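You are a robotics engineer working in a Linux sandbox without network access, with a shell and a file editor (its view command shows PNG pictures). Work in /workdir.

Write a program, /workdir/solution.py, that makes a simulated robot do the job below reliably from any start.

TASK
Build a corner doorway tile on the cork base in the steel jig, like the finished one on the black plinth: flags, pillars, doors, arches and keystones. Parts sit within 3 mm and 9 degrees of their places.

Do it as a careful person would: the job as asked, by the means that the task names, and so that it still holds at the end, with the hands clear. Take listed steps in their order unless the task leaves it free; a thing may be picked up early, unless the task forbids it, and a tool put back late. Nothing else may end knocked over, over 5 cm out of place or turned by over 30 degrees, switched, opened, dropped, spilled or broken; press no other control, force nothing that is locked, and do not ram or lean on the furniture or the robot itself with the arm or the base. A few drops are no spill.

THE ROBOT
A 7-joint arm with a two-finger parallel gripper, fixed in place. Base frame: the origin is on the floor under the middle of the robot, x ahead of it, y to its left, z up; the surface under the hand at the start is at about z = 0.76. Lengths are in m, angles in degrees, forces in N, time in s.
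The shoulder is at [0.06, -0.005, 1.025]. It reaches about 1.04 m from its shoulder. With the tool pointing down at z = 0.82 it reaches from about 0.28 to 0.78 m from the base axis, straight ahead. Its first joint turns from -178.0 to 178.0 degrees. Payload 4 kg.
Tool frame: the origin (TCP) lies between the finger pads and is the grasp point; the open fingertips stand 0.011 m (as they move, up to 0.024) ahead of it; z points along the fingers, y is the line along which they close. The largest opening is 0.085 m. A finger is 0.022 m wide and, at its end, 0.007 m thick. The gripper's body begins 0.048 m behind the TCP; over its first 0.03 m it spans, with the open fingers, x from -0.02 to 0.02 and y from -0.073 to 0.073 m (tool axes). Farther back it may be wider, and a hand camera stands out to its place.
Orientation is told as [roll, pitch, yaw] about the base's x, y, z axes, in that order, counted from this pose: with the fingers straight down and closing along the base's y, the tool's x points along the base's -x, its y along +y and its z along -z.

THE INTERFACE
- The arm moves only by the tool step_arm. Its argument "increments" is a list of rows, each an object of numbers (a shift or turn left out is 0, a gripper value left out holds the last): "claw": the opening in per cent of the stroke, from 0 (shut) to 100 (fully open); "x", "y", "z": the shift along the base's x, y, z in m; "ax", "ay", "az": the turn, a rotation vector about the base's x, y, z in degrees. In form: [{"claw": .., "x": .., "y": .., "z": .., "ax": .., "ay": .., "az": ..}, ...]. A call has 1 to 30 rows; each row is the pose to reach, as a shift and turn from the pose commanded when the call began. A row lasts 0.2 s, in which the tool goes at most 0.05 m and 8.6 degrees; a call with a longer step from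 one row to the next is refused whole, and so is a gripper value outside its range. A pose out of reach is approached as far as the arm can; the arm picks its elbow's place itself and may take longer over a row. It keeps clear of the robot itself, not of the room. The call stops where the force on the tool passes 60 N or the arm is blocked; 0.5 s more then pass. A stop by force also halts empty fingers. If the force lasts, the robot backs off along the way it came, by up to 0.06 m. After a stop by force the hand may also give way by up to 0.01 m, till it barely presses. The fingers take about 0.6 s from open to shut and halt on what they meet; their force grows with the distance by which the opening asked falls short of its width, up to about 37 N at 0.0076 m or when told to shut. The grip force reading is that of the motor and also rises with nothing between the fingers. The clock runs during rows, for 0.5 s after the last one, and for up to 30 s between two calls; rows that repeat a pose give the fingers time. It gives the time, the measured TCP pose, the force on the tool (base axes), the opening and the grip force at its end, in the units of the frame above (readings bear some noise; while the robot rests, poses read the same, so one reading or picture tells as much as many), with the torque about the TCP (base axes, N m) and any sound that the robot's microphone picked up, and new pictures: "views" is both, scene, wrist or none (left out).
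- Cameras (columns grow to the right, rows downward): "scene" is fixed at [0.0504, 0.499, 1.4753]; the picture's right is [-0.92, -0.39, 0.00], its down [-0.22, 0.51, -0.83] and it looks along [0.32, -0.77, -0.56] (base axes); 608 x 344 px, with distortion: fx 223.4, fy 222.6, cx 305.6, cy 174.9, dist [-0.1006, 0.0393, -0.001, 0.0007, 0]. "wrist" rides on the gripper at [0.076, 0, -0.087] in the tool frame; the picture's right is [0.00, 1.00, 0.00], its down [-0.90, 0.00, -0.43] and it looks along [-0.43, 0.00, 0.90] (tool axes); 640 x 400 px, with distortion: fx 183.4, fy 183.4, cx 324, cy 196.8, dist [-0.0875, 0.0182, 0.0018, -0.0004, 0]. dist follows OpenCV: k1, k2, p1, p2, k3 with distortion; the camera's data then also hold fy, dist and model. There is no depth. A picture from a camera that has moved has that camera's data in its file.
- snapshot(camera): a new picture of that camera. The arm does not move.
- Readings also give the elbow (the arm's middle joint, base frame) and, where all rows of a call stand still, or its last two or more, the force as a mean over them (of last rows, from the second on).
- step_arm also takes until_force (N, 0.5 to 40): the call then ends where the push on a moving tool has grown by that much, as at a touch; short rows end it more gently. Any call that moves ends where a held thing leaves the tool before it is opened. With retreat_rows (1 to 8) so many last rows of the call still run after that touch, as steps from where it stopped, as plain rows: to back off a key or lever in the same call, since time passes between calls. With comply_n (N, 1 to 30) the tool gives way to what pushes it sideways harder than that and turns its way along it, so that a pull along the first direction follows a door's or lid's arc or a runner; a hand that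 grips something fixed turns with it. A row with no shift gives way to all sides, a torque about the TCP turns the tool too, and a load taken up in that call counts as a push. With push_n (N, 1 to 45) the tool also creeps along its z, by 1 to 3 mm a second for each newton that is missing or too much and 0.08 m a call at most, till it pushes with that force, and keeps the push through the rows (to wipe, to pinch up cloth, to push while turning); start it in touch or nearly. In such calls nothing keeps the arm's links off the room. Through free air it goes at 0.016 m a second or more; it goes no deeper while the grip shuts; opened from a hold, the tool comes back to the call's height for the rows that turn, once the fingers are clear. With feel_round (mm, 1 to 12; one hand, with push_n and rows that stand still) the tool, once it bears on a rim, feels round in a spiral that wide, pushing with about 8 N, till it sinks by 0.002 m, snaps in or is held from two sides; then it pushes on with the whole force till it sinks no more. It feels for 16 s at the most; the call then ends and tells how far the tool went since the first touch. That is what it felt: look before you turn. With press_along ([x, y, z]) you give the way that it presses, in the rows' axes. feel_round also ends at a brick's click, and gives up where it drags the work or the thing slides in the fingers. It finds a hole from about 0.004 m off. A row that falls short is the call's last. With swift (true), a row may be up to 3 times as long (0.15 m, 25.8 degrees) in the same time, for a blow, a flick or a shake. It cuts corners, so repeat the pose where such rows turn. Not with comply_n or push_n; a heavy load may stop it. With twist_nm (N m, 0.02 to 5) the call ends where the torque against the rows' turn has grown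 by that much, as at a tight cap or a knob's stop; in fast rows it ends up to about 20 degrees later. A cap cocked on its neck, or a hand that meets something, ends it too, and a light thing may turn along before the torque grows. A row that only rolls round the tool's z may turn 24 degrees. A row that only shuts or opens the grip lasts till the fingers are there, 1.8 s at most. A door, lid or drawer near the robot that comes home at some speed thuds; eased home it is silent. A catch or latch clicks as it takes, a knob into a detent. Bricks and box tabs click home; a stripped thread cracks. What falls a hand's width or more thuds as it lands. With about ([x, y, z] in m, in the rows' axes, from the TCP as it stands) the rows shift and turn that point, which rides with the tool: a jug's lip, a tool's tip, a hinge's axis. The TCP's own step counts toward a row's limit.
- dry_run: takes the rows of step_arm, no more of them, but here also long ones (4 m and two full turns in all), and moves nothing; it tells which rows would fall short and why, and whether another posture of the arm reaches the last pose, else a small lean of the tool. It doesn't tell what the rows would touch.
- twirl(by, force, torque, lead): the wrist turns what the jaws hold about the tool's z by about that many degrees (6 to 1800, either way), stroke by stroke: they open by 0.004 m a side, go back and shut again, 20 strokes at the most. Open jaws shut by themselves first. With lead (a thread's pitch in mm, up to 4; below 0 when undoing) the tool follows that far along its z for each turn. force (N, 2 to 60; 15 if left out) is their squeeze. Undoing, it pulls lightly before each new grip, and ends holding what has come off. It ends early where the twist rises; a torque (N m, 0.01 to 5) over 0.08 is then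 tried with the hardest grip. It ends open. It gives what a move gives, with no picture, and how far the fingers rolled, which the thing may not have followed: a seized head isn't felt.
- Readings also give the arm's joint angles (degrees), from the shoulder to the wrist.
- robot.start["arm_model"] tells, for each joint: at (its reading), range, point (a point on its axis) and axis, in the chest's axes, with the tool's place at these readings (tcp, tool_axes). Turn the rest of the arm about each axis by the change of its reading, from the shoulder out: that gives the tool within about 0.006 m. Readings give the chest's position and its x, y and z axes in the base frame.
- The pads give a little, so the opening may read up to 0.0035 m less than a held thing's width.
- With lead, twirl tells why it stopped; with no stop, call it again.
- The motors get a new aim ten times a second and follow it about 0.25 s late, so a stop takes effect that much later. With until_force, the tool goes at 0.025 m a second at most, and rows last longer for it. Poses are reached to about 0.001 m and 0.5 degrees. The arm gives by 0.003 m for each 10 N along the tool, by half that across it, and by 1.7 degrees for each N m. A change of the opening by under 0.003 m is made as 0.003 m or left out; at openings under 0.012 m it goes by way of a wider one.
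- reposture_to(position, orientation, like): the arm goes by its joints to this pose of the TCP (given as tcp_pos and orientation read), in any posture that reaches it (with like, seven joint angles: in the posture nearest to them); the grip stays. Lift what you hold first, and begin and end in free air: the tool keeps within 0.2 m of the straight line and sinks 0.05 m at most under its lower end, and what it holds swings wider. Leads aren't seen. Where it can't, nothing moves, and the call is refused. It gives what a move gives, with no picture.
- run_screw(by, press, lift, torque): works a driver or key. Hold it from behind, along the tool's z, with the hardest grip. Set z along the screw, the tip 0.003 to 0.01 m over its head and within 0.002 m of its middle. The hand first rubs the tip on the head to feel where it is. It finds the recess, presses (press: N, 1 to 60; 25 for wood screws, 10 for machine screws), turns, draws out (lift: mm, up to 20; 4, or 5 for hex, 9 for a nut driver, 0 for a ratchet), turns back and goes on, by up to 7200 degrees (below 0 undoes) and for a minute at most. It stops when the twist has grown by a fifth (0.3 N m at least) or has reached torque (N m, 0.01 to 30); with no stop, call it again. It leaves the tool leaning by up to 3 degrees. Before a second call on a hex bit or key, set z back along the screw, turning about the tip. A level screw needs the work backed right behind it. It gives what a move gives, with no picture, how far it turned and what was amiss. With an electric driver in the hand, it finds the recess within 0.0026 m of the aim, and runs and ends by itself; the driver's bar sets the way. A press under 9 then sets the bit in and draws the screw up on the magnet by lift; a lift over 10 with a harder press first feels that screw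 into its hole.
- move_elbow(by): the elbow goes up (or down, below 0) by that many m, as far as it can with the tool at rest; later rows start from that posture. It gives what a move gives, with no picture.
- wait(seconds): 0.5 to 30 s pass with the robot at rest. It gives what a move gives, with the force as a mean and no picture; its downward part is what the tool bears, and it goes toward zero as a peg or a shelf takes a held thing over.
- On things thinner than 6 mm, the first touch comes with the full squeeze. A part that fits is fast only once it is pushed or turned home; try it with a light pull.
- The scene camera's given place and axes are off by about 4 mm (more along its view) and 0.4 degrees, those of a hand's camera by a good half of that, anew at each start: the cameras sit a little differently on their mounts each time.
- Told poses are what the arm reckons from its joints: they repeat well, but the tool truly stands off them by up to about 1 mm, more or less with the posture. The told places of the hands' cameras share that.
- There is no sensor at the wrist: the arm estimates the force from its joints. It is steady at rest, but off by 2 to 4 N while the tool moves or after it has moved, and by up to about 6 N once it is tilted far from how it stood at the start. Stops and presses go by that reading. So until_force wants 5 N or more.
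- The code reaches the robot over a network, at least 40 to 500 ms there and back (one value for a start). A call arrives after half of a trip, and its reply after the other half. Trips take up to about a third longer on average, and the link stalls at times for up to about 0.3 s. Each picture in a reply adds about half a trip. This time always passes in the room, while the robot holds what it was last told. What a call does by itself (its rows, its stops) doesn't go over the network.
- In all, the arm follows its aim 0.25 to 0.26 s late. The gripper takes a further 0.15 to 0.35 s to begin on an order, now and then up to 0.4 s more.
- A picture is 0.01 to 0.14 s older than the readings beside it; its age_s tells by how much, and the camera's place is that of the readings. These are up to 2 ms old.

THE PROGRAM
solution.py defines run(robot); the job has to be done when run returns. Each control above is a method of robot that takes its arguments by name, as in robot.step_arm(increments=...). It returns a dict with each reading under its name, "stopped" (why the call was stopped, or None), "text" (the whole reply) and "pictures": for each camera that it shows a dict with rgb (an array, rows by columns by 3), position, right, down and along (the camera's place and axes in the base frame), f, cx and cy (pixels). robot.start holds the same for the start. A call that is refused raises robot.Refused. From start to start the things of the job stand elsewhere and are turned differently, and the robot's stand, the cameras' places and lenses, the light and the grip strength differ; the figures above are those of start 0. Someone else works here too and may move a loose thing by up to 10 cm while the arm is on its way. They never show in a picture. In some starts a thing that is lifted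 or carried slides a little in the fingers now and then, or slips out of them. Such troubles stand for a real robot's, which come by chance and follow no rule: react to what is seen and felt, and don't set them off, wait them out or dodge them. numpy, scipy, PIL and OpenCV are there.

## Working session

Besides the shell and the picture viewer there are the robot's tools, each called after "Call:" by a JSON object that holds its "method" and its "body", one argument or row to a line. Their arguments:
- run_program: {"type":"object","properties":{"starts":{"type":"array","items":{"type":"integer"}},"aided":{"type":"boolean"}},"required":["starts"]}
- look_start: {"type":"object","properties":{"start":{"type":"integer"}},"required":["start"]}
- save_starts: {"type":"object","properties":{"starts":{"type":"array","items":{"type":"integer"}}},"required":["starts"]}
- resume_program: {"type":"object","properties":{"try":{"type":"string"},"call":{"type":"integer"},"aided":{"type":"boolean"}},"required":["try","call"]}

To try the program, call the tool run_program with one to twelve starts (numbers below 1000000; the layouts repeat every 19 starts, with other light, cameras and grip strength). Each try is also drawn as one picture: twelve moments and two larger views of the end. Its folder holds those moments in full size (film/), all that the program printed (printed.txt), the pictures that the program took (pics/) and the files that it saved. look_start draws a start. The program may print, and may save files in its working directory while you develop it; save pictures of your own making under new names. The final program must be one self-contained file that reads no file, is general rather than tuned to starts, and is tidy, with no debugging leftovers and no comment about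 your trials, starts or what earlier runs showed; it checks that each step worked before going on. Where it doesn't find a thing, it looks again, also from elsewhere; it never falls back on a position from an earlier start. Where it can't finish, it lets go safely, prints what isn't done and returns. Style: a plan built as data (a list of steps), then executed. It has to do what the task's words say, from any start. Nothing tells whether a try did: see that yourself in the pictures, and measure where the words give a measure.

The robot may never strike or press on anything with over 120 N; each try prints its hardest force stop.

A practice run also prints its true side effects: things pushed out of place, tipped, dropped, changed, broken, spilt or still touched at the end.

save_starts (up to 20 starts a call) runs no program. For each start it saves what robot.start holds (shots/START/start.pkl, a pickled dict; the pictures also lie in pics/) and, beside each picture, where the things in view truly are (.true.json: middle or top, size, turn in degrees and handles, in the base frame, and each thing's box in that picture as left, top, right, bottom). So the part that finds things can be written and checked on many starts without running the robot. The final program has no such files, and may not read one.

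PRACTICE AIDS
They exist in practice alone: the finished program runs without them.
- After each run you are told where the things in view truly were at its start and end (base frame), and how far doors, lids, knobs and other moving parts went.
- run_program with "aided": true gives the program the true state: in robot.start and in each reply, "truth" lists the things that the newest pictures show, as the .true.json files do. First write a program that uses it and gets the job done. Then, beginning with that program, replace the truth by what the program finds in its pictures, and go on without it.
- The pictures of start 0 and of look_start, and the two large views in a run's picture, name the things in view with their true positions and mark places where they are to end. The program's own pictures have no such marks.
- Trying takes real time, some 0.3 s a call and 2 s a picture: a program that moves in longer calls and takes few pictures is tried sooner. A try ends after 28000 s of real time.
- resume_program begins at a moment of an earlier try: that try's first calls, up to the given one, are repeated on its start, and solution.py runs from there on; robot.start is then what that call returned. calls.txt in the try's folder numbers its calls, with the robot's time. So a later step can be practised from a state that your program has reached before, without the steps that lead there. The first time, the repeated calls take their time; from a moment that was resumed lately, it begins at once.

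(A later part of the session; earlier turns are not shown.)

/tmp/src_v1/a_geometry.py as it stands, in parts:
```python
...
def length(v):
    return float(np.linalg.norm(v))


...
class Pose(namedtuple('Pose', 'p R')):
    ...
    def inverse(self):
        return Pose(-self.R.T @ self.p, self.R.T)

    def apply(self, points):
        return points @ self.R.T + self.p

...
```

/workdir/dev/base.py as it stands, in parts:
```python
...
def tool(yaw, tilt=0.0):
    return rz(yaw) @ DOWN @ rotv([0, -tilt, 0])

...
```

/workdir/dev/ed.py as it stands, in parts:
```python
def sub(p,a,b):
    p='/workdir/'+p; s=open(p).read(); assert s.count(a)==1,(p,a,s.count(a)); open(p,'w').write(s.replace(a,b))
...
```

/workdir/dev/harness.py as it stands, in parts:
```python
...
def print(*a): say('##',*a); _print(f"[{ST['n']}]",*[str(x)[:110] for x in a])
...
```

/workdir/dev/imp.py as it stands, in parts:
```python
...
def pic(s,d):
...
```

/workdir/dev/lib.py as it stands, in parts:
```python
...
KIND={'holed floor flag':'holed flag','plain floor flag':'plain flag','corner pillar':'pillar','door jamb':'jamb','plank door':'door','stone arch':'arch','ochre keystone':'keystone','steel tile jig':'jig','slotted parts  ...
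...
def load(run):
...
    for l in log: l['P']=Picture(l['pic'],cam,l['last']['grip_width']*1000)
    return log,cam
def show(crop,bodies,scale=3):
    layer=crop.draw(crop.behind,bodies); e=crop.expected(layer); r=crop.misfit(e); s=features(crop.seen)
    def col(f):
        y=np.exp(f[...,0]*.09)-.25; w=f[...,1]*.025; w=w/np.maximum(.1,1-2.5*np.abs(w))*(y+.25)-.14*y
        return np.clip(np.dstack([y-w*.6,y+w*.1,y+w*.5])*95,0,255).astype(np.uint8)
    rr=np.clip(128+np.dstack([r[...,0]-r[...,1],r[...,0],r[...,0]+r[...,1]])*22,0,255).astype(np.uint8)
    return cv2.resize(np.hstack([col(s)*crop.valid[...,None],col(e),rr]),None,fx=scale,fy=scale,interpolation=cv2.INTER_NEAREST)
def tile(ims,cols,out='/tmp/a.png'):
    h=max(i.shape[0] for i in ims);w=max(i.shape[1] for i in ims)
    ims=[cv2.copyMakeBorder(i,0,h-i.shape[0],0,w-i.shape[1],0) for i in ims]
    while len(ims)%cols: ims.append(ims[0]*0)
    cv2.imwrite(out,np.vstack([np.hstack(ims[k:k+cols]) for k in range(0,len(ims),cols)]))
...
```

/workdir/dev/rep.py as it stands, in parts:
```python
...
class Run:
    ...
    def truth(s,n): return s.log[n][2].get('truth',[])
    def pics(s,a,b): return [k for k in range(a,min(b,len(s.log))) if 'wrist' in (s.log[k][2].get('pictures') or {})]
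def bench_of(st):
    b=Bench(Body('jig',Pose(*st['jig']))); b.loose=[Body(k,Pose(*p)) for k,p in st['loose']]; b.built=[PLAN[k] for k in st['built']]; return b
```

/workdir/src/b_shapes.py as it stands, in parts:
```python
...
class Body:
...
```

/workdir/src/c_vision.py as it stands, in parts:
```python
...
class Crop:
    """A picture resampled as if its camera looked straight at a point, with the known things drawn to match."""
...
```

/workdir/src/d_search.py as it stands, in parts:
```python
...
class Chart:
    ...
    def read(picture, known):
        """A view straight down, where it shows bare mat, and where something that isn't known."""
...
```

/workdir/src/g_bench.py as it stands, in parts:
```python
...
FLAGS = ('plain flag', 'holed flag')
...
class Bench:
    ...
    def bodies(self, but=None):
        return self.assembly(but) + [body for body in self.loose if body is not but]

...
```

```bash
cd /workdir && cat dev/harness.py dev/rep.py dev/holds.py dev/imp.py dev/imp2.py dev/ed.py dev/build.sh
```

```text
# ======== dev harness
import pickle, time, traceback, os
cv2.setNumThreads(1)
np.set_printoptions(precision=1, suppress=True, linewidth=200)
KIND={'holed floor flag':'holed flag','plain floor flag':'plain flag','corner pillar':'pillar','door jamb':'jamb','plank door':'door','stone arch':'arch','ochre keystone':'keystone','steel tile jig':'jig','slotted parts holder':'holder'}
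LOG=[]; EV=[]; ST={'t':0,'n':0,'truth':None}; DIAG=[]
def say(*a): DIAG.append(f"[{ST['n']} {ST['t']:.0f}s] "+' '.join(map(str,a)))
_print=print
def print(*a): say('##',*a); _print(f"[{ST['n']}]",*[str(x)[:110] for x in a])
class Spy:
    def __init__(s,r): s.r=r; s.start=r.start; s.Refused=r.Refused; LOG.append(('start',{},r.start))
    def __getattr__(s,name):
        def call(**kw):
            r=getattr(s.r,name)(**kw); ST['n']+=1; ST['t']=r.get('time_s',ST['t']); LOG.append((name,kw,r))
            if r.get('truth'): ST['truth']=r['truth']
            if r.get('sound'): say('sound',r['sound'])
            return r
        return call
def state(job):
    b=job.bench
    return dict(jig=tuple(b.jig.pose),loose=[(x.kind,tuple(x.pose)) for x in b.loose],built=[PLAN.index(s) for s in b.built],
                held=job.held and (job.held.kind,tuple(job.held.pose)),cam=(job.arm.camera.error,job.arm.camera.blur),n=ST['n']) if b else None
def vs_truth(body):
    c=[t for t in ST['truth'] or [] if KIND.get(t['name'])==body.kind]
    if not c: return ''
    t=min(c,key=lambda t:length(np.array(t['centre'])*1000-body.centre))
    return f"truth d {np.array(t['centre'])*1000-body.centre} yaw {wrap(t['yaw']-heading(body.pose.R[:,0])):.1f} tilt {t['tilt']}"
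def wrapm(cls,name,after):
    f=getattr(cls,name)
    def g(self,*a,**k):
        t0=time.process_time(); r=f(self,*a,**k); after(self,r,time.process_time()-t0,*a,**k); return r
    setattr(cls,name,g)
LAST={}
_fit=fit
def fit(*a):
    LAST['fit']=r=_fit(*a); return r
def jf(job,body): return job.bench.jig.pose.inverse().apply(body.centre).round()
JOB=[]
def a_survey(job,r,dt):
    say('survey',f'{dt:.0f}s cpu','missing',job.bench.missing(),'built',len(job.bench.built),'cam',job.arm.camera.error*[1,1,1,57,57,57],f'{job.arm.camera.blur:.2f}',[(b.kind[:3],*map(int,jf(job,b)),round(b.tilt)) for b in job.bench.loose if b.tilt>.1]); EV.append(('survey',state(job)))
wrapm(Job,'survey',a_survey)
wrapm(Job,'choose',lambda job,r,dt,step: say('==',step.name,f'{dt:.1f}s','at',jf(job,r[1]),f'r {length((r[1].centre-SHOULDER)[:2]):.0f}','up',r[1].pose.R[2],'slack',r[2].slack,'direct' if r[3] is None else f"turn: close {r[2].tool.R[:,1]} slants {angle_between((r[1].pose@r[2].tool).R[:,2],-UP):.0f} {angle_between((r[3].pose@r[2].tool).R[:,2],-UP):.0f} -> up {r[3].pose.R[2]} at {jf(job,r[3])}"))
wrapm(Bench,'reconsider',lambda b,r,dt,body,views: ST.get('taking') and (say('  examine',f'q {r.quality:.2f} moved',r.body.centre-body.centre,f'{length(turn_between(body.pose.R,r.body.pose.R)):.1f}',vs_truth(r.body)),EV.append(('examine',state(JOB[0]),(r.body.kind,tuple(r.body.pose))))))
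wrapm(Job,'take',lambda job,r,dt,part,grasp: r and say('  took',f'w {job.arm.opening:.1f}','hold-nominal',job.held.centre-grasp.tool.inverse().apply(part.shape.centre)))
_take=Job.take
def take(job,*a):
    ST['taking']=1
    try:
        r=_take(job,*a)
        if r: EV.append(('took',state(job)))
        return r
    finally: ST['taking']=0
Job.take=take
wrapm(Imprint,'follow',lambda im,r,dt,picture,part,pivot: LAST.setdefault('like',[]).append(round(r[1],2)))
wrapm(Chart,'suspects',lambda c,r,dt,*a: say('  suspects',*[JOB[0].bench.jig.pose.inverse().apply(p).round() for p in r]))
wrapm(Job,'press',lambda job,r,dt,step: say('  PRESS'))
wrapm(Job,'insert',lambda job,r,dt,step: r or print('regrasp',step.name))
LIMIT={'real':1800,'surveys':8}
_sv=Job.survey
def survey(job):
    ST['surveys']=ST.get('surveys',0)+1
    if ST['surveys']>LIMIT['surveys'] or time.time()-ST['t0']>LIMIT['real']: raise Stuck('DEV LIMIT')
    _sv(job)
Job.survey=survey
_rj=Bench.refit_jig
def refit_jig(b,*a,**k):
    j=b.jig
    try: _rj(b,*a,**k)
    finally: say('  jig',f"q {LAST['fit'].quality:.2f}",b.jig.pose.p-j.pose.p,f'{turn_between(j.pose.R,b.jig.pose.R)[2]:.1f} z {b.jig.pose.p[2]-TABLE:.1f}')
Bench.refit_jig=refit_jig
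_mh=Job.measure_hold
def measure_hold(job,p):
    h=job.held; st=state(job); LAST['like']=[]
    try: _mh(job,p)
    finally:
        step=job.left_to_do()[0]
        say('  hold',f"like {LAST['like']}",(job.held.pose.p-h.pose.p)[[0,2]],f'{turn_between(h.pose.R,job.held.pose.R)[1]:.1f}','to seat',job.in_hand().centre-job.bench.seat(step).centre,vs_truth(job.in_hand())); EV.append(('hold',st,state(job)))
Job.measure_hold=measure_hold
_fi=Arm.feel_in
def feel_in(arm,w):
    p,t=arm.pose.p,ST['t']; job=JOB[0]; d=job.in_hand().centre-job.bench.seat(job.left_to_do()[0]).centre; _fi(arm,w); say('  FEEL',w,'from',d,'went',arm.pose.R.T@(arm.pose.p-p),f"{ST['t']-t:.0f}s")
Arm.feel_in=feel_in
wrapm(Bench,'misplacement',lambda b,r,dt,step,views: (say('  sits',step.name,f'q {r[0].quality:.2f}',b.jig.pose.R.T@(r[0].body.centre-b.seat(step).centre),f'{r[2]:.1f}',vs_truth(b.seat(step)) if len(views)==2 else ''),EV.append(('sits',state(JOB[0]),PLAN.index(step),len(views)))))
_id=identify
def identify(guesses,*a,**k):
    r=_id(guesses,*a,**k)
    if len(guesses)>16 and r.quality>.25 and ST['surveys']>1: say('    id',r.body.kind,f'q {r.quality:.2f} g {r.gain:.0f}',jf(JOB[0],r.body),r.body.pose.R[2])
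    return r
_init=Job.__init__
def init(job,robot): JOB[:]=[job]; _init(job,robot)
Job.__init__=init
_run=run
def run(robot):
    ST['t0']=t0=time.time(); say(os.getcwd(),list(robot.start))
    try: _run(Spy(robot))
    except Exception: _print(traceback.format_exc()[-1500:]); say(traceback.format_exc())
    finally:
        _print(f"calls {ST['n']} sim {ST['t']:.0f}s real {time.time()-t0:.0f}s cpu {time.process_time():.0f}s feels {sum('FEEL' in d for d in DIAG)}")
        if not os.environ.get('REPLAY'):
            pickle.dump((LOG,EV),open('log.pkl','wb')); open('diag.txt','w').write('\n'.join(DIAG)+'\n')
"""Load a harness log."""
import sys,os,glob,pickle,time
for f in sorted(glob.glob('/workdir/src/*.py')): exec(compile(open(f).read(),f,'exec'))
_l=open('/workdir/dev/lib.py').read(); exec(_l[_l.index('cv2.setNumThreads'):])
class Run:
    def __init__(s,name):
        s.log,s.ev=pickle.load(open(glob.glob(f'/workdir/runs/{name}/log.pkl')[0],'rb'))
        r=s.log[0][2]; s.cam=Camera()
        st=[e[1] for e in s.ev if e[1]]
        if st: s.cam.error,s.cam.blur=st[0]['cam']
    def opening(s,n): return next(s.log[k][2]['grip_width'] for k in range(n,-1,-1) if 'grip_width' in s.log[k][2])*1000
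    def pic(s,n): return Picture(s.log[n][2]['pictures']['wrist'],s.cam,s.opening(n))
    def truth(s,n): return s.log[n][2].get('truth',[])
    def pics(s,a,b): return [k for k in range(a,min(b,len(s.log))) if 'wrist' in (s.log[k][2].get('pictures') or {})]
def bench_of(st):
    b=Bench(Body('jig',Pose(*st['jig']))); b.loose=[Body(k,Pose(*p)) for k,p in st['loose']]; b.built=[PLAN[k] for k in st['built']]; return b
"""Collect in-hand picture sequences with truth from harness logs -> data/holds.pkl"""
exec(open('/workdir/dev/rep.py').read())
out=[]
for run in sys.argv[1:]:
    R=Run(run); seq=None
    for e in R.ev:
        if e[0] not in('took','hold') or not e[1]['held']: continue
        st=e[1]; n=st['n']
        if 'wrist' not in (R.log[n][2].get('pictures') or {}): continue
        P=R.pic(n); kind,h=st['held']; part=Body(kind,P.tool@Pose(*h))
        c=[t for t in R.truth(n) if KIND.get(t['name'])==kind]
        t=min(c,key=lambda t:length(np.array(t['centre'])*1000-part.centre)) if c else None
        d=dict(n=n,pic=R.log[n][2]['pictures']['wrist'],opening=R.opening(n),st=st,c=t and P.tool.inverse().apply(np.array(t['centre'])*1000),tilt=t and t['tilt'],slant=angle_between(P.tool.R[:,2],-UP),z=part.corners[:,2].min()-TABLE,
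               atjig=length((part.centre-Pose(*st['jig']).p)[:2])<50)
        if e[0]=='took': seq=dict(run=run,kind=kind,hold=Pose(*h),cam=(R.cam.mount,R.cam.error,R.cam.blur),shots=[d]); out.append(seq)
        else: seq['shots'].append(d)
for s in out:
    s['hold']=tuple(s['hold']); s['cam']=(tuple(s['cam'][0]),*s['cam'][1:]); a=s['shots'][0]
    print(s['run'][4:],a['n'],s['kind'],f"sl{a['slant']:.0f} t{a['tilt']}",' | '.join(f"{'J' if d['atjig'] else ''}z{d['z']:.0f} sl{d['slant']:.0f} t{d['tilt']} d({(d['c']-a['c'])[0]:.1f},{(d['c']-a['c'])[2]:.1f})" for d in s['shots'][1:] if d['c'] is not None))
pickle.dump(out,open('/workdir/data/holds_%s.pkl'%sys.argv[1][:3],'wb'))
exec(open('/workdir/dev/rep.py').read())
S=[s for f in sorted(glob.glob('/workdir/data/holds_*.pkl')) for s in pickle.load(open(f,'rb'))]
SLID={('202',425),('209',93)}
class Imp(Imprint):
    def __init__(s,picture,part,mode): s.mode=mode; super().__init__(picture,part)
    def detail(s,picture,part):
        pixels=picture.project(part.pose.apply(s.points)); w=np.float32(s.inner*picture.sample(picture.free,pixels))
        c=picture.sample(picture.colour,pixels); sm=lambda a,g: blur(a*w,g)/(blur(w,g)+1e-6)
        b=sm(np.log(np.maximum(c[...,0],0)+.1),.7); out=[]
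        if 'band' in s.mode: d=b-sm(b,4)
        if 'fine' in s.mode: d=b-sm(b,1.5)
        if 'hat' in s.mode:
            d=cv2.morphologyEx(np.where(w>0,b,sm(b,3)),cv2.MORPH_BLACKHAT,cv2.getStructuringElement(cv2.MORPH_ELLIPSE,(7,7))); d=d-sm(d,5)
        if 'norm' in s.mode: d=d/np.sqrt(sm(d*d,3)+.3*np.average(d*d,weights=w+1e-9))
        d=(d*w)[s.inner]; d=d/(length(d)+1e-6)
        if 'warm' in s.mode:
            k=sm(c[...,1]/(c[...,0]+.1),.7); k=((k-sm(k,4))*w)[s.inner]/np.sqrt(s.inner.sum())/.06
            d=np.r_[d,k]
        return d/(length(d)+1e-6)
    def follow(self,picture,part,pivot):
        x,y,z=picture.tool.R.T
        moves=np.array([np.r_[-UP+y*y[2],0,0,0],np.r_[0,0,0,y/30]]); prior,amounts=np.eye(2)*3e-4,np.zeros(2)
        moved=lambda by: part.at(part.pose.twisted(by@moves,pivot))
        l0=self.look@self.detail(picture,part)
        for _ in range(8):
            slope=np.array([self.detail(picture,moved(amounts+n))-self.detail(picture,moved(amounts-n)) for n in .3*np.eye(2)])/.6
            rest=self.look-self.detail(picture,moved(amounts))
            amounts+=1.3*np.linalg.solve(slope@slope.T+prior,slope@rest-prior@amounts)
        return l0,self.look@self.detail(picture,moved(amounts)),amounts[0],amounts[1]*57.3/30
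def pic(s,d):
    cam=Camera(); cam.error,cam.blur=s['cam'][1:]; return Picture(d['pic'],cam,d['opening'])
if __name__=='__main__':
  modes=sys.argv[1:]; res={m:[] for m in modes}
  for s in S:
    if s['kind'] in('door','keystone') or len(s['shots'])<2: continue
    a,b=s['shots'][:2]; A,B=pic(s,a),pic(s,b); pa,pb=(Body(s['kind'],P.tool@Pose(*s['hold'])) for P in (A,B))
    pivot=B.tool.p+B.tool.R[:,2]*(tip_ahead(b['opening'])-(3 if s['kind'] in FLAGS else 10)); line=f"{s['run'][9:]} {a['n']:3d} {s['kind'][:6]:6}"
    for m in modes:
        r=Imp(A,pa,m).follow(B,pb,pivot); line+=f" | {r[0]:.2f} {r[1]:.2f} {r[2]:4.1f} {r[3]:5.1f}"
        if (s['run'][9:],a['n']) not in SLID: res[m].append(r)
    if (s['run'][9:],a['n']) in SLID or s['kind'] not in FLAGS or abs(r[3])>6: print(line,'SLID' if (s['run'][9:],a['n']) in SLID else '')
  for m in modes:
    r=np.array(res[m]); print(m,len(r),'like0 min/med',r[:,0].min().round(2),np.median(r[:,0]).round(2),'gain max',(r[:,1]-r[:,0]).max().round(2),'dz rms/max',r[:,2].std().round(2),abs(r[:,2]).max().round(2),'piv rms/max',np.sqrt((r[:,3]**2).mean()).round(1),abs(r[:,3]).max().round(1))
__name__='x'
exec(open('/workdir/dev/imp.py').read())
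def model(part,picture,others,opening):
    x,y,z=picture.tool.R.T; down=unit(-UP+y*y[2])
    pivot=picture.tool.p+z*(tip_ahead(opening)-(3 if part.kind in FLAGS else 10))
    freedom=np.array([np.r_[down,0,0,0],np.r_[np.cross(y,part.centre-pivot),y]]).T
    guesses=[part.at(part.pose.twisted(np.r_[0,0,0,a*y],pivot)) for a in np.radians(range(-32,33,4))]
    still=refine(part,[picture],others,freedom,(),.5)
    near=refine(part,[picture],others,freedom,(2,1.5,1,.5,0,0),.5)
    far=identify(guesses,np.outer(np.arange(-6,24),down),[picture],others,freedom,3)
    far=refine(far.body,[picture],others,freedom,(),.5)
    f=lambda r:f"{r.quality:.2f} g{r.gain:5.0f} {(r.body.centre-part.centre)@z:4.1f} {turn_between(part.pose.R,r.body.pose.R)@y:5.1f}"
    return f"{still.quality:.2f} g{still.gain:5.0f} | {f(near)} | {f(far)}"
for s in S:
    a=s['shots'][0]; t0=a['c']
    for k,b in enumerate(s['shots'][:2]):
        if len(s['shots'])<2 or (k==0 and len(sys.argv)<2): continue
        B=pic(s,b); part=Body(s['kind'],B.tool@Pose(*s['hold'])); others=[x for x in bench_of(b['st']).bodies() if length(x.centre-part.centre)>3]
        print(f"{s['run'][9:]} {a['n']:3d} {s['kind'][:6]:6} {'J' if b['atjig'] else ' '} sl{b['slant']:2.0f} t{b['tilt']:2d} dz{(b['c']-t0)[2]:4.1f} ",model(part,B,others,b['opening']))
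def sub(p,a,b):
    p='/workdir/'+p; s=open(p).read(); assert s.count(a)==1,(p,a,s.count(a)); open(p,'w').write(s.replace(a,b))
def between(p,a,b,new):
    p='/workdir/'+p; s=open(p).read(); i=s.index(a); j=s.index(b,i) if b else len(s); open(p,'w').write(s[:i]+new+s[j:])
A,B,C,D,E,F,G,H=('src/'+n+'.py' for n in 'a_geometry b_shapes c_vision d_search e_arm f_grasps g_bench h_job'.split())
#!/bin/bash
# build.sh [extra dev files...]
cd /workdir; cat src/*.py "$@" > solution.py; python3 -c "import ast;ast.parse(open('solution.py').read())"; wc solution.py
```

```bash
cd /workdir && cat dev/lib.py dev/learn.py dev/learn2.py dev/pack.py | cut -c1-260; ls runs | tail -12; ls data; python3 - <<'E'
import json,glob
f=glob.glob('/workdir/shots/*/*wrist*.true.json')+glob.glob('/workdir/shots/*/pics/*wrist*.true.json')
d=json.load(open(f[0]))
seen=set()
for t in (d if isinstance(d,list) else d.get('things',d)):
    if t['name'] not in seen: seen.add(t['name']); print({k:v for k,v in t.items() if k in('name','size')})
E
```

```text
import glob, pickle, time, os, sys
for f in sorted(glob.glob('/workdir/src/[a-d]_*.py')): exec(compile(open(f).read(), f, 'exec'))
cv2.setNumThreads(1)
np.set_printoptions(precision=2, suppress=True, linewidth=200)
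KIND={'holed floor flag':'holed flag','plain floor flag':'plain flag','corner pillar':'pillar','door jamb':'jamb','plank door':'door','stone arch':'arch','ochre keystone':'keystone','steel tile jig':'jig','slotted parts holder':'holder'}
DOWN = np.diag([-1.0, 1.0, -1.0])
def tool_of(r): return Pose(1000*np.array(r['tcp_pos']), Rotation.from_euler('xyz', r['orientation'], degrees=True).as_matrix() @ DOWN)
_a=np.radians(25.5)
MOUNT=Pose(np.array([76.,0,-87]),np.column_stack([[0,1,0],[-np.cos(_a),0,-np.sin(_a)],[-np.sin(_a),0,np.cos(_a)]]))
def body_of(t): return Body(KIND[t['name']], level_pose(t['centre'][0]*1000,t['centre'][1]*1000,t['foot_top_z'][0]*1000,t['yaw']))
def load(run):
    log=pickle.load(open(f'/workdir/runs/{run}/log.pkl','rb')); cam=Camera()
    for l in log: l['P']=Picture(l['pic'],cam,l['last']['grip_width']*1000)
    return log,cam
def show(crop,bodies,scale=3):
    layer=crop.draw(crop.behind,bodies); e=crop.expected(layer); r=crop.misfit(e); s=features(crop.seen)
    def col(f):
        y=np.exp(f[...,0]*.09)-.25; w=f[...,1]*.025; w=w/np.maximum(.1,1-2.5*np.abs(w))*(y+.25)-.14*y
        return np.clip(np.dstack([y-w*.6,y+w*.1,y+w*.5])*95,0,255).astype(np.uint8)
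    rr=np.clip(128+np.dstack([r[...,0]-r[...,1],r[...,0],r[...,0]+r[...,1]])*22,0,255).astype(np.uint8)
    return cv2.resize(np.hstack([col(s)*crop.valid[...,None],col(e),rr]),None,fx=scale,fy=scale,interpolation=cv2.INTER_NEAREST)
def tile(ims,cols,out='/tmp/a.png'):
    h=max(i.shape[0] for i in ims);w=max(i.shape[1] for i in ims)
    ims=[cv2.copyMakeBorder(i,0,h-i.shape[0],0,w-i.shape[1],0) for i in ims]
    while len(ims)%cols: ims.append(ims[0]*0)
    cv2.imwrite(out,np.vstack([np.hstack(ims[k:k+cols]) for k in range(0,len(ims),cols)]))
RUNS=['011_start100','011_start102','011_start105']+[f'012_start{k}' for k in (101,106,107,112,114,115)]

def load_tex():
    for k in ('plain flag','holed flag','pillar','jamb','arch','door'):
        skin,col,w=pickle.load(open(f'/workdir/data/tex_{k}.pkl','rb')); SHAPES[k].paint(col[cKDTree(skin).query(SHAPES[k].skin)[1]])
def truths(log): return [body_of(t) for t in {(t['name'],tuple(t['centre'])):t for l in log for t in l['truth'] if t['name'] in KIND}.values()]
exec(open('/workdir/dev/lib.py').read())
def initial(sh):
    beyond=sh.skin@sh.planes[:,:3].T+sh.planes[:,3]
    k=np.argmin([beyond[:,own].max(-1) for _,own in sh.pieces],axis=0)
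    return sh.colours[[sh.pieces[i][1].start for i in k]].copy()
def update(kind,OBS,col,smooth=0.0):
    sh=SHAPES[kind]; tree=cKDTree(sh.skin); n=len(sh.skin); acc=np.zeros((5,n))
    for o in OBS:
        if o.get('q',1)<o.get('qmin',0): continue
        c=o['crop']; b=Body(kind,o['pose']); L=c.draw(c.behind,[b]); own=(L.near>c.behind.near)&c.valid
        if own.sum()<30: continue
        sides,w,pr=L.side.ravel(),c.valid.ravel(),12/c.step**2
        g=np.clip((np.bincount(sides,w*c.seen[...,0].ravel())+pr)/(np.bincount(sides,w*blur(L.colour[...,0],c.blur).ravel())+pr),.5,1.6)
        G=np.float32(g)[L.side]; pred=blur(L.colour*G[...,None],c.blur)
        P=c.frame.apply(c.rays[own]/L.near[own][:,None]); pts=b.pose.inverse().apply(P)
        dist,idx=tree.query(pts,k=3); k=np.exp(-dist**2/.35)+1e-9; k/=k.sum(1,keepdims=True)
        ry_=np.clip(np.log((c.seen[...,0]+.15)/(pred[...,0]+.15)),-.6,.6)[own]+.25*np.log(G[own])
        rw=np.clip(c.seen[...,1]/(c.seen[...,0]+.1)-pred[...,1]/(pred[...,0]+.1),-.5,.5)[own]
        W=1/(c.blur*c.step)**3*o.get('w',1)
        if b.glow: k=k*(pts[:,2:]>21)
        for j,v in enumerate((np.ones(len(pts)),ry_,rw)): acc[j]+=W*np.bincount(idx.ravel(),(k*v[:,None]).ravel(),n)
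    w0=np.percentile(acc[0][acc[0]>0],60)*.04
    y=col[:,0]*np.exp(acc[1]/(acc[0]+w0)); r=col[:,1]/col[:,0]+acc[2]/(acc[0]+w0)
    d,nb=tree.query(sh.skin,k=9); kk=np.exp(-d**2/1.2); kk/=kk.sum(1,keepdims=True)
    y=np.clip(np.exp((1-smooth)*np.log(y)+smooth*(np.log(y)[nb]*kk).sum(1)),.25,2.7); r=np.clip(.7*r+.3*(r[nb]*kk).sum(1),0.08,1.0)
    return np.c_[y,y*r].astype(np.float32),acc[0]/w0
def refit(kind,OBS,soft):
    for o in OBS:
        f=fit([Body(kind,o['pose'])],[o['crop']],ON_TABLE,soft); o['pose']=f.bodies[0].pose; o['q']=f.quality
    m=np.median([o['q'] for o in OBS])
    for o in OBS: o['qmin']=m-.2
def offsets(OBS):
    return np.array([np.r_[(o['truth'].inverse()@o['pose']).p[:2],turn_between(o['truth'].R,o['pose'].R)[2]] for o in OBS])
def pin(kind,OBS,apply=True):
    A=[];b=[];e=offsets(OBS)
    for o,v in zip(OBS,e):
        d=o['truth'].inverse().apply(o['crop'].frame.p)-SHAPES[kind].centre; A+=[[1,0,d[0]/d[2]],[0,1,d[1]/d[2]]]; b+=list(v[:2])
    A,b=np.array(A),np.array(b); w=np.repeat([o['tool'].R[2,2]<-.99 for o in OBS],2)*1.0; w0=w.copy()
    for _ in range(5):
        x=np.linalg.lstsq(A*w[:,None],b*w,rcond=None)[0]; w=w0/np.sqrt(1+((b-A@x)/.7)**2)
    r=(b-A@x).reshape(-1,2); yaw=np.median(e[:,2]); v=w0[::2]>0
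    if apply:
        for o,d,a in zip(OBS,r,e[:,2]): o['pose']=o['truth']@level_pose(*d,0,a-yaw)
    return 'off',x[:2],round(yaw,2),'radial',round(x[2],2),'sd',1.48*np.median(np.abs(r[v]),0),round(1.48*np.median(np.abs(e[v,2]-yaw)),2)
def faces(kind,scale=5):
    sh=SHAPES[kind]; ims=[]; pat=sh.pattern
    grid=sh.low+sh.pitch/2*np.moveaxis(np.indices(pat.shape[:3]),0,-1); ins=sh.outside_by(grid)<.3
    for ax,sg in ((2,-1),(2,1),(0,-1),(1,-1),(0,1),(1,1)):
        v,m=np.moveaxis(pat,ax,0)[::sg],np.moveaxis(ins,ax,0)[::sg]; im=np.take_along_axis(v,m.argmax(0)[None,...,None],0)[0]*m.any(0)[...,None]
        y,w=im[...,0].T[::-1],im[...,1].T[::-1]; w=w-.14*y
        ims.append(cv2.copyMakeBorder(cv2.resize(np.clip(np.dstack([y-w*.6,y+w*.1,y+w*.5])*95,0,255).astype(np.uint8),None,fx=scale/2,fy=scale/2,interpolation=cv2.INTER_CUBIC),3,3,3,3,0))
    h=max(i.shape[0] for i in ims); return np.hstack([cv2.copyMakeBorder(i,0,h-i.shape[0],0,0,0) for i in ims])
if not globals().get('LIB'):
  for kind in sys.argv[1:]:
    OBS=pickle.load(open(f'/workdir/data/obs_{kind}.pkl','rb')); sh=SHAPES[kind]; col=initial(sh); sh.paint(col)
    for it in range(7):
        if kind not in ('keystone','holder'): col,w=update(kind,OBS,col,.12); sh.paint(col)
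        else: w=None
        if it in (0,2,4,6):
            refit(kind,OBS,[1,.5,0] if it==0 else [0,0,0])
            print(kind,it,'q',np.percentile([o['q'] for o in OBS],[5,50,95]),*pin(kind,OBS),flush=True)
            if w is None: break
    pickle.dump((sh.skin,col,w),open(f'/workdir/data/tex_{kind}.pkl','wb')); pickle.dump([o['pose'] for o in OBS],open(f'/workdir/data/poses_{kind}.pkl','wb'))
    cv2.imwrite(f'/tmp/tex_{kind}.png',faces(kind))
"""learn2.py KIND...: relearn with fixed poses from obs_ + more_ files."""
import sys; kinds=sys.argv[1:]; LIB=1
exec(open('/workdir/dev/learn.py').read()); load_tex()
def mirrored(kind,col,w):
    sh=SHAPES[kind]; tree=cKDTree(sh.skin); num=0; den=0
    for m in ([1,1,1],[-1,1,1],[1,-1,1],[-1,-1,1]):
        k=tree.query(sh.skin*m)[1]; num=num+col[k]*(w[k,None]+.05); den=den+w[k,None]+.05
    return np.float32(num/den)
for kind in kinds:
    OBS=pickle.load(open(f'/workdir/data/obs_{kind}.pkl','rb'))
    for o,p in zip(OBS,pickle.load(open(f'/workdir/data/poses_{kind}.pkl','rb'))): o['pose']=p
    MORE=[o for f in sorted(glob.glob(f'/workdir/data/more_{kind}_*.pkl')) for o in pickle.load(open(f,'rb'))]
    sh=SHAPES[kind]; col=initial(sh); sh.paint(col)
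    for it in range(7):
        col,w=update(kind,OBS+MORE,col,.12)
        if kind=='door': col=mirrored(kind,col,w)
        sh.paint(col)
    for O in (OBS,MORE):
        if O: print(kind,len(O),np.percentile([fit([Body(kind,o['pose'])],[o['crop']],ON_TABLE,()).quality for o in O],[5,50,95]))
    pickle.dump((sh.skin,col,w),open(f'/workdir/data/tex_{kind}.pkl','wb')); cv2.imwrite(f'/tmp/tex_{kind}.png',faces(kind))
"""Quantise the learned patterns and write src/b2_patterns.py."""
import glob,pickle,textwrap
for f in ['/workdir/src/a_geometry.py','/workdir/src/b_shapes.py']: exec(open(f).read())
from scipy.cluster.vq import kmeans2
K=('plain flag','holed flag','pillar','jamb','door','arch'); C=[]
for k in K:
    skin,col,w=pickle.load(open(f'/workdir/data/tex_{k}.pkl','rb')); C.append(col[cKDTree(skin).query(SHAPES[k].skin)[1]])
A=np.vstack(C); F=np.c_[np.log(A[:,0]+.25)/.09,(lambda w:w/(1+2.5*w)/.025)(A[:,1]/(A[:,0]+.25))]
cen,lab=kmeans2(F.astype(float),24,iter=40,minit='++',seed=1)
pal=np.array([A[lab==k].mean(0) for k in range(len(cen))]); order=np.lexsort((pal[:,0],pal[:,1]/pal[:,0]>.35)); pal=pal[order]; lab=np.argsort(order)[lab]
print('rms',np.sqrt(((F-cen[order][lab])**2).mean(0)))
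blob=base64.b85encode(bz2.compress(lab.astype(np.uint8).tobytes(),9)).decode(); print(len(blob))
P=textwrap.fill(', '.join(f'({a:.2f},_{b:.2f})' for a,b in pal),120,initial_indent='    ',subsequent_indent='    ').replace('_',' ')
open('/workdir/src/y_patterns.py','w').write(f'''

# ---------------------------------------------------------------- the look of the parts
# The stones, joints and planks of each part: one palette index for each point of its skin, packed.

PATTERNED = {K}
PALETTE = np.float32([
{P}])
PATTERNS = """
'''+'\n'.join(blob[i:i+120] for i in range(0,len(blob),120))+'''
"""


def paint_parts():
    colours = PALETTE[np.frombuffer(bz2.decompress(base64.b85decode(''.join(PATTERNS.split()))), np.uint8)]
    ends = np.cumsum([len(SHAPES[kind].skin) for kind in PATTERNED])
    for kind, own in zip(PATTERNED, np.split(colours, ends)):
        SHAPES[kind].paint(own)


paint_parts()
''')
013_start200
013_start202
014_start100
014_start107
014_start200
014_start202
015_start100
015_start107
015_start200
015_start202
015_start209
015_start213
holds_015.pkl
more_door_014.pkl
obs_arch.pkl
obs_door.pkl
obs_holder.pkl
obs_holed flag.pkl
obs_jamb.pkl
obs_keystone.pkl
obs_pillar.pkl
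obs_plain flag.pkl
poses_arch.pkl
poses_door.pkl
poses_holed flag.pkl
poses_jamb.pkl
poses_keystone.pkl
poses_pillar.pkl
poses_plain flag.pkl
tex_arch.pkl
tex_door.pkl
tex_holed flag.pkl
tex_jamb.pkl
tex_keystone.pkl
tex_pillar.pkl
tex_plain flag.pkl
v1
{'name': 'holed floor flag', 'size': [0.037, 0.037, 0.009]}
{'name': 'plain floor flag', 'size': [0.037, 0.037, 0.009]}
{'name': 'corner pillar', 'size': [0.019, 0.019, 0.076]}
{'name': 'door jamb', 'size': [0.019, 0.019, 0.056]}
{'name': 'plank door', 'size': [0.044, 0.006, 0.06]}
{'name': 'stone arch', 'size': [0.06, 0.019, 0.028]}
{'name': 'ochre keystone', 'size': [0.018, 0.021, 0.017]}
{'name': 'finished sample tile', 'size': [0.104, 0.104, 0.115]}
```

```bash
cd /workdir && export OMP_NUM_THREADS=1 OPENBLAS_NUM_THREADS=1 && python3 - <<'E'
exec(open('dev/ed.py').read())
sub('dev/holds.py',"""        if e[0] not in('took','hold') or not e[1]['held']: continue
""","""        if e[0]=='examine': ex=Body(e[2][0],Pose(*e[2][1]))
        if e[0] not in('took','hold') or not e[1]['held']: continue
""")
sub('dev/holds.py',"""        if e[0]=='took': seq=""","""        if e[0]=='took':
            Rh=Pose(*h).R; h=(P.tool.inverse().apply(ex.centre)*[1,0,1]-Rh@ex.shape.centre,Rh)
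        if e[0]=='took': seq=""")
E
python3 dev/holds.py 015_start100 015_start107 015_start200 015_start202 015_start209 015_start213 | cut -c1-200
```

```text
start100 61 plain flag sl0 t0 
start100 108 plain flag sl0 t0 Jz37 sl0 t0 d(1.4,0.4) | Jz12 sl4 t4 d(1.7,0.3)
start100 137 holed flag sl0 t0 Jz46 sl0 t0 d(-1.3,0.1) | z14 sl79 t79 d(-1.1,-1.0)
start100 158 holed flag sl0 t0 Jz45 sl0 t1 d(0.7,0.3) | z14 sl79 t79 d(1.0,-1.0)
start100 183 holed flag sl20 t0 z12 sl20 t0 d(-0.5,0.7)
start100 203 holed flag sl0 t0 Jz46 sl0 t0 d(3.6,0.9) | Jz15 sl6 t6 d(4.1,0.6) | Jz13 sl8 t8 d(3.3,0.9)
start100 317 holed flag sl0 t0 Jz44 sl1 t0 d(0.1,0.4) | Jz12 sl1 t0 d(-0.7,-0.1)
start107 63 plain flag sl0 t0 Jz37 sl0 t0 d(0.6,0.4) | Jz13 sl4 t1 d(1.3,-0.6)
start107 97 holed flag sl10 t0 z12 sl10 t0 d(-0.2,0.7)
start107 114 holed flag sl0 t0 Jz45 sl0 t0 d(0.5,0.2) | z15 sl78 t78 d(0.1,0.3)
start107 171 holed flag sl0 t0 Jz45 sl0 t0 d(-0.4,0.2) | z88 sl77 t77 d(-0.6,1.2)
start107 228 holed flag sl0 t0 Jz45 sl0 t0 d(-0.7,0.5) | z90 sl77 t78 d(-1.0,0.5)
start107 285 holed flag sl0 t0 Jz45 sl0 t1 d(-0.6,0.1) | z15 sl77 t77 d(-0.6,1.2)
start107 390 holed flag sl0 t0 Jz45 sl0 t0 d(-0.0,0.6) | z88 sl77 t77 d(-0.6,0.7)
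start107 449 holed flag sl0 t0 z13 sl0 t0 d(0.6,0.7)
start107 466 holed flag sl0 t0 Jz45 sl0 t0 d(1.3,0.2) | z61 sl79 t79 d(1.2,0.9)
start200 62 plain flag sl0 t0 Jz29 sl0 t1 d(-0.2,0.5) | Jz13 sl0 t1 d(-0.9,0.7)
start200 89 holed flag sl0 t0 Jz45 sl0 t0 d(-2.0,0.0) | z15 sl81 t83 d(-3.0,2.0)
start200 112 holed flag sl0 t0 Jz45 sl0 t0 d(-1.7,0.0)
start200 130 holed flag sl0 t0 Jz45 sl0 t0 d(0.7,0.3) | Jz21 sl3 t3 d(1.1,1.1) | z13 sl11 t11 d(0.8,0.4)
start200 162 holed flag sl0 t0 Jz45 sl0 t0 d(0.4,0.7) | z15 sl80 t80 d(1.1,-0.3)
start202 62 plain flag sl0 t0 Jz37 sl0 t1 d(-0.2,0.0) | Jz13 sl3 t2 d(-0.2,0.3)
start202 93 holed flag sl10 t0 z12 sl10 t0 d(0.2,0.1)
start202 109 holed flag sl0 t0 
start202 155 holed flag sl0 t0 Jz45 sl0 t0 d(-0.0,0.8) | z87 sl77 t77 d(0.8,-0.3)
start202 211 holed flag sl0 t0 Jz45 sl1 t0 d(-0.1,0.7) | z84 sl77 t79 d(-0.6,1.8)
start202 268 holed flag sl0 t0 Jz45 sl0 t0 d(-0.0,1.0) | z15 sl78 t78 d(0.9,0.4)
start202 294 holed flag sl0 t0 z12 sl0 t1 d(0.0,0.2)
start202 311 holed flag sl0 t0 Jz45 sl0 t0 d(-1.1,0.7)
start202 331 holed flag sl10 t0 z13 sl10 t0 d(0.1,0.9)
start202 350 holed flag sl0 t0 Jz44 sl0 t0 d(-0.3,0.5)
start202 370 holed flag sl40 t90 z15 sl50 t1 d(-0.8,0.7)
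start202 391 holed flag sl0 t0 Jz44 sl0 t0 d(-0.9,0.5) | Jz29 sl1 t1 d(-0.8,-0.2) | Jz30 sl0 t0 d(-0.8,1.0) | z11 sl1 t1 d(-0.6,0.7)
start202 425 holed flag sl0 t0 Jz45 sl0 t16 d(0.3,8.1) | z11 sl9 t24 d(0.8,9.0)
start209 62 plain flag sl0 t0 Jz28 sl0 t0 d(-1.5,0.1) | Jz14 sl2 t1 d(-1.9,0.2)
start209 93 holed flag sl0 t0 Jz46 sl1 t4 d(0.0,1.8) | z14 sl79 t84 d(1.6,1.7)
start209 113 holed flag sl0 t0 Jz45 sl0 t0 d(-1.4,0.3) | z13 sl12 t12 d(-1.8,1.0)
start209 134 holed flag sl0 t0 Jz45 sl0 t0 d(-0.9,0.2) | Jz14 sl6 t6 d(-0.5,0.1) | Jz11 sl2 t2 d(-0.5,0.8)
start209 169 holed flag sl0 t0 Jz46 sl0 t0 d(-1.0,0.3) | Jz13 sl0 t0 d(-1.1,-0.3)
start209 195 holed flag sl40 t90 z15 sl50 t0 d(0.8,0.2)
start209 211 holed flag sl0 t0 Jz45 sl0 t1 d(-0.5,0.7) | Jz20 sl6 t6 d(-0.0,0.3)
start209 242 pillar sl0 t1 Jz45 sl0 t0 d(0.8,0.2) | Jz22 sl1 t1 d(0.3,0.3) | Jz24 sl1 t4 d(0.9,0.4) | z13 sl2 t1 d(1.0,0.4)
start209 273 pillar sl0 t0 Jz44 sl0 t0 d(0.8,0.3) | Jz21 sl0 t0 d(0.5,0.2)
start209 303 jamb sl0 t0 Jz45 sl0 t0 d(2.4,0.5) | Jz23 sl2 t3 d(1.7,0.4)
start209 328 jamb sl0 t0 Jz45 sl0 t0 d(-2.4,0.6) | Jz20 sl4 t4 d(-2.2,-0.1)
start209 358 door sl0 t1 Jz108 sl0 t1 d(0.5,0.3) | Jz21 sl0 t0 d(0.8,0.2) | z13 sl32 t32 d(1.2,-1.0)
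start209 423 door sl0 t1 Jz108 sl0 t0 d(0.7,-0.1) | Jz21 sl0 t0 d(0.3,0.2) | z14 sl32 t32 d(0.4,-0.5)
start209 496 door sl40 t90 z14 sl50 t0 d(1.5,0.2)
start209 515 door sl0 t1 Jz108 sl0 t1 d(1.3,0.3) | Jz21 sl0 t0 d(1.0,0.2) | z13 sl32 t32 d(0.7,-0.1)
start209 541 door sl0 t0 Jz108 sl0 t0 d(-0.7,0.5) | Jz23 sl0 t0 d(0.1,2.4)
start209 568 door sl40 t90 z13 sl50 t1 d(-0.7,0.2)
start209 587 door sl0 t1 Jz108 sl0 t1 d(-1.0,-0.2) | Jz21 sl0 t0 d(-1.4,-0.0) | z13 sl32 t32 d(0.1,0.3)
start209 613 door sl0 t0 Jz108 sl0 t0 d(-1.1,0.2) | Jz21 sl0 t0 d(-1.4,-0.1) | z13 sl32 t32 d(0.7,0.1)
start209 641 door sl0 t1 Jz108 sl0 t0 d(-1.6,5.0) | Jz26 sl0 t0 d(-1.5,5.1) | z13 sl33 t32 d(0.3,5.3)
start209 669 door sl0 t0 Jz108 sl0 t0 d(-1.1,-0.1) | Jz21 sl1 t0 d(-1.2,-0.1) | z13 sl33 t30 d(0.2,3.9)
start209 696 door sl0 t1 Jz108 sl0 t1 d(-1.4,0.1) | Jz21 sl0 t0 d(-1.4,-0.2) | z13 sl32 t30 d(-2.1,5.4)
start209 720 door sl0 t0 Jz107 sl0 t0 d(-1.8,-0.8) | Jz21 sl0 t0 d(-1.2,-0.2) | z13 sl32 t32 d(0.4,-0.2)
start209 747 door sl0 t0 Jz108 sl0 t0 d(-1.2,0.1) | Jz21 sl0 t0 d(-2.2,0.3) | z14 sl32 t32 d(-0.1,0.5)
start209 772 door sl0 t1 Jz108 sl0 t1 d(-1.4,-0.3) | Jz21 sl1 t0 d(-1.3,-0.0) | z14 sl33 t23 d(6.3,20.0)
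start209 836 door sl0 t90 z12 sl0 t90 d(0.2,0.4)
start213 66 plain flag sl0 t0 Jz39 sl0 t0 d(-0.7,1.1) | Jz12 sl1 t1 d(-0.6,0.2)
start213 93 holed flag sl0 t0 Jz45 sl0 t1 d(-1.2,0.3) | z16 sl79 t79 d(-0.1,-0.5)
start213 116 holed flag sl0 t0 z12 sl0 t1 d(0.1,0.6)
start213 135 holed flag sl0 t0 Jz46 sl0 t0 d(-1.2,-0.1)
start213 153 holed flag sl0 t0 z12 sl0 t0 d(0.3,-0.1)
start213 170 holed flag sl0 t0 
start213 265 holed flag sl30 t31 z13 sl0 t3 d(-0.8,-0.2)
start213 284 holed flag sl0 t0 
start213 381 holed flag sl41 t42 z13 sl4 t4 d(0.1,0.5)
start213 398 holed flag sl0 t0 Jz45 sl0 t0 d(-0.7,0.4) | Jz14 sl6 t6 d(-0.2,0.5) | Jz12 sl3 t2 d(-0.3,0.4)
start213 437 holed flag sl16 t17 z13 sl4 t2 d(-0.2,-0.0)
start213 454 holed flag sl0 t0 Jz45 sl0 t1 d(0.1,0.1) | Jz13 sl2 t2 d(-0.1,0.5)
```

```bash
cd /workdir && export OMP_NUM_THREADS=1 OPENBLAS_NUM_THREADS=1 && cat > dev/v1.py <<'E'
__name__='x'
exec(open('/workdir/dev/imp.py').read())
want=[('100',137,0),('100',137,1),('107',114,1),('200',130,1),('202',155,1),('209',134,1),('213',135,1),('202',425,1),('209',62,1),('213',454,2)]
ims=[]
for r,n,k in want:
    s=next(s for s in S if s['run'][9:]==r and s['shots'][0]['n']==n); b=s['shots'][k]; B=pic(s,b); part=Body(s['kind'],B.tool@Pose(*s['hold']))
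    others=[x for x in bench_of(b['st']).bodies() if length(x.centre-part.centre)>3]
    ims.append(show(Crop(B,part.centre,29,.4,others),[part],2))
tile(ims,2)
E
python3 dev/v1.py
```

```text
(no output)
```

View /tmp/a.png

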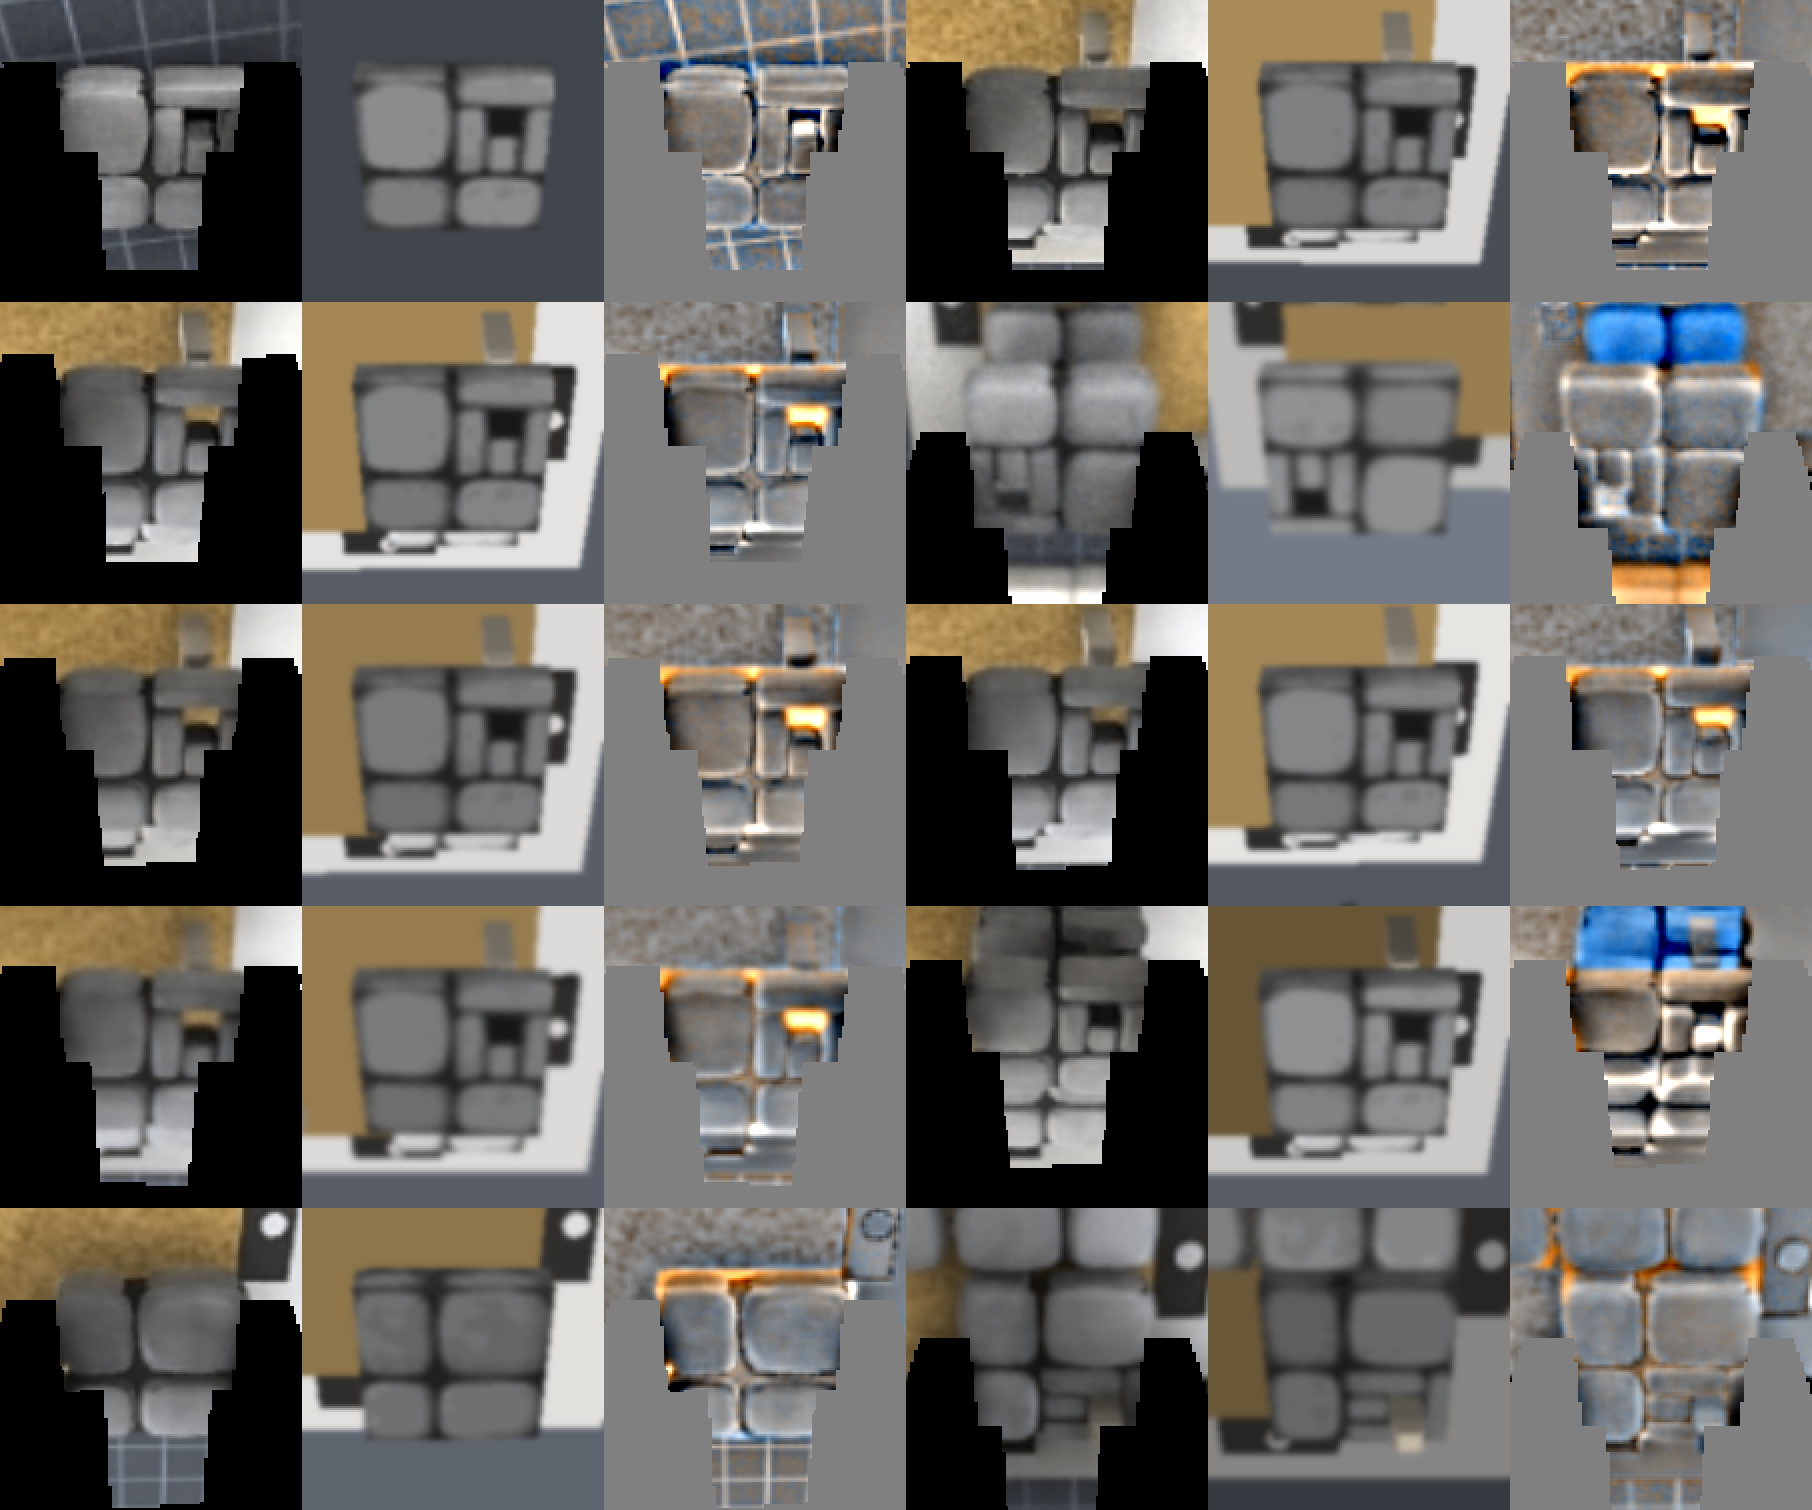

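```bash
cd /workdir && export OMP_NUM_THREADS=1 OPENBLAS_NUM_THREADS=1 && cat > dev/v2.py <<'E'
exec(open('/workdir/dev/rep.py').read())
for run in sorted(glob.glob('/workdir/runs/015*')):
    R=Run(os.path.basename(run)); seen={}
    for n in R.pics(0,9999):
        for t in R.truth(n):
            if KIND.get(t['name']) in FLAGS and t['tilt']>60:
                seen.setdefault((t['name'],tuple(t['centre']),t['yaw'],t['tilt']),[]).append(n)
    for k,v in seen.items():
        if len(v)>2: print(run[-8:],k,len(v),v[0],v[-1])
print(t)
E
python3 dev/v2.py
```

```text
start100 ('holed floor flag', (-0.063, -0.465, 0.778), -121.0, 90) 240 148 708
start200 ('holed floor flag', (-0.174, -0.527, 0.778), -139.0, 90) 21 103 180
start202 ('holed floor flag', (0.148, -0.524, 0.778), -115.0, 90) 22 282 363
start209 ('holed floor flag', (0.438, -0.224, 0.778), 117.0, 90) 28 104 190
start213 ('holed floor flag', (0.254, -0.588, 0.778), -141.0, 90) 279 106 783
{'name': 'rough plaster cast', 'centre': [0.573, -0.431, 0.766], 'size': [0.102, 0.076, 0.013], 'yaw': -135.0, 'tilt': 0, 'foot_top_z': [0.76, 0.773]}
```

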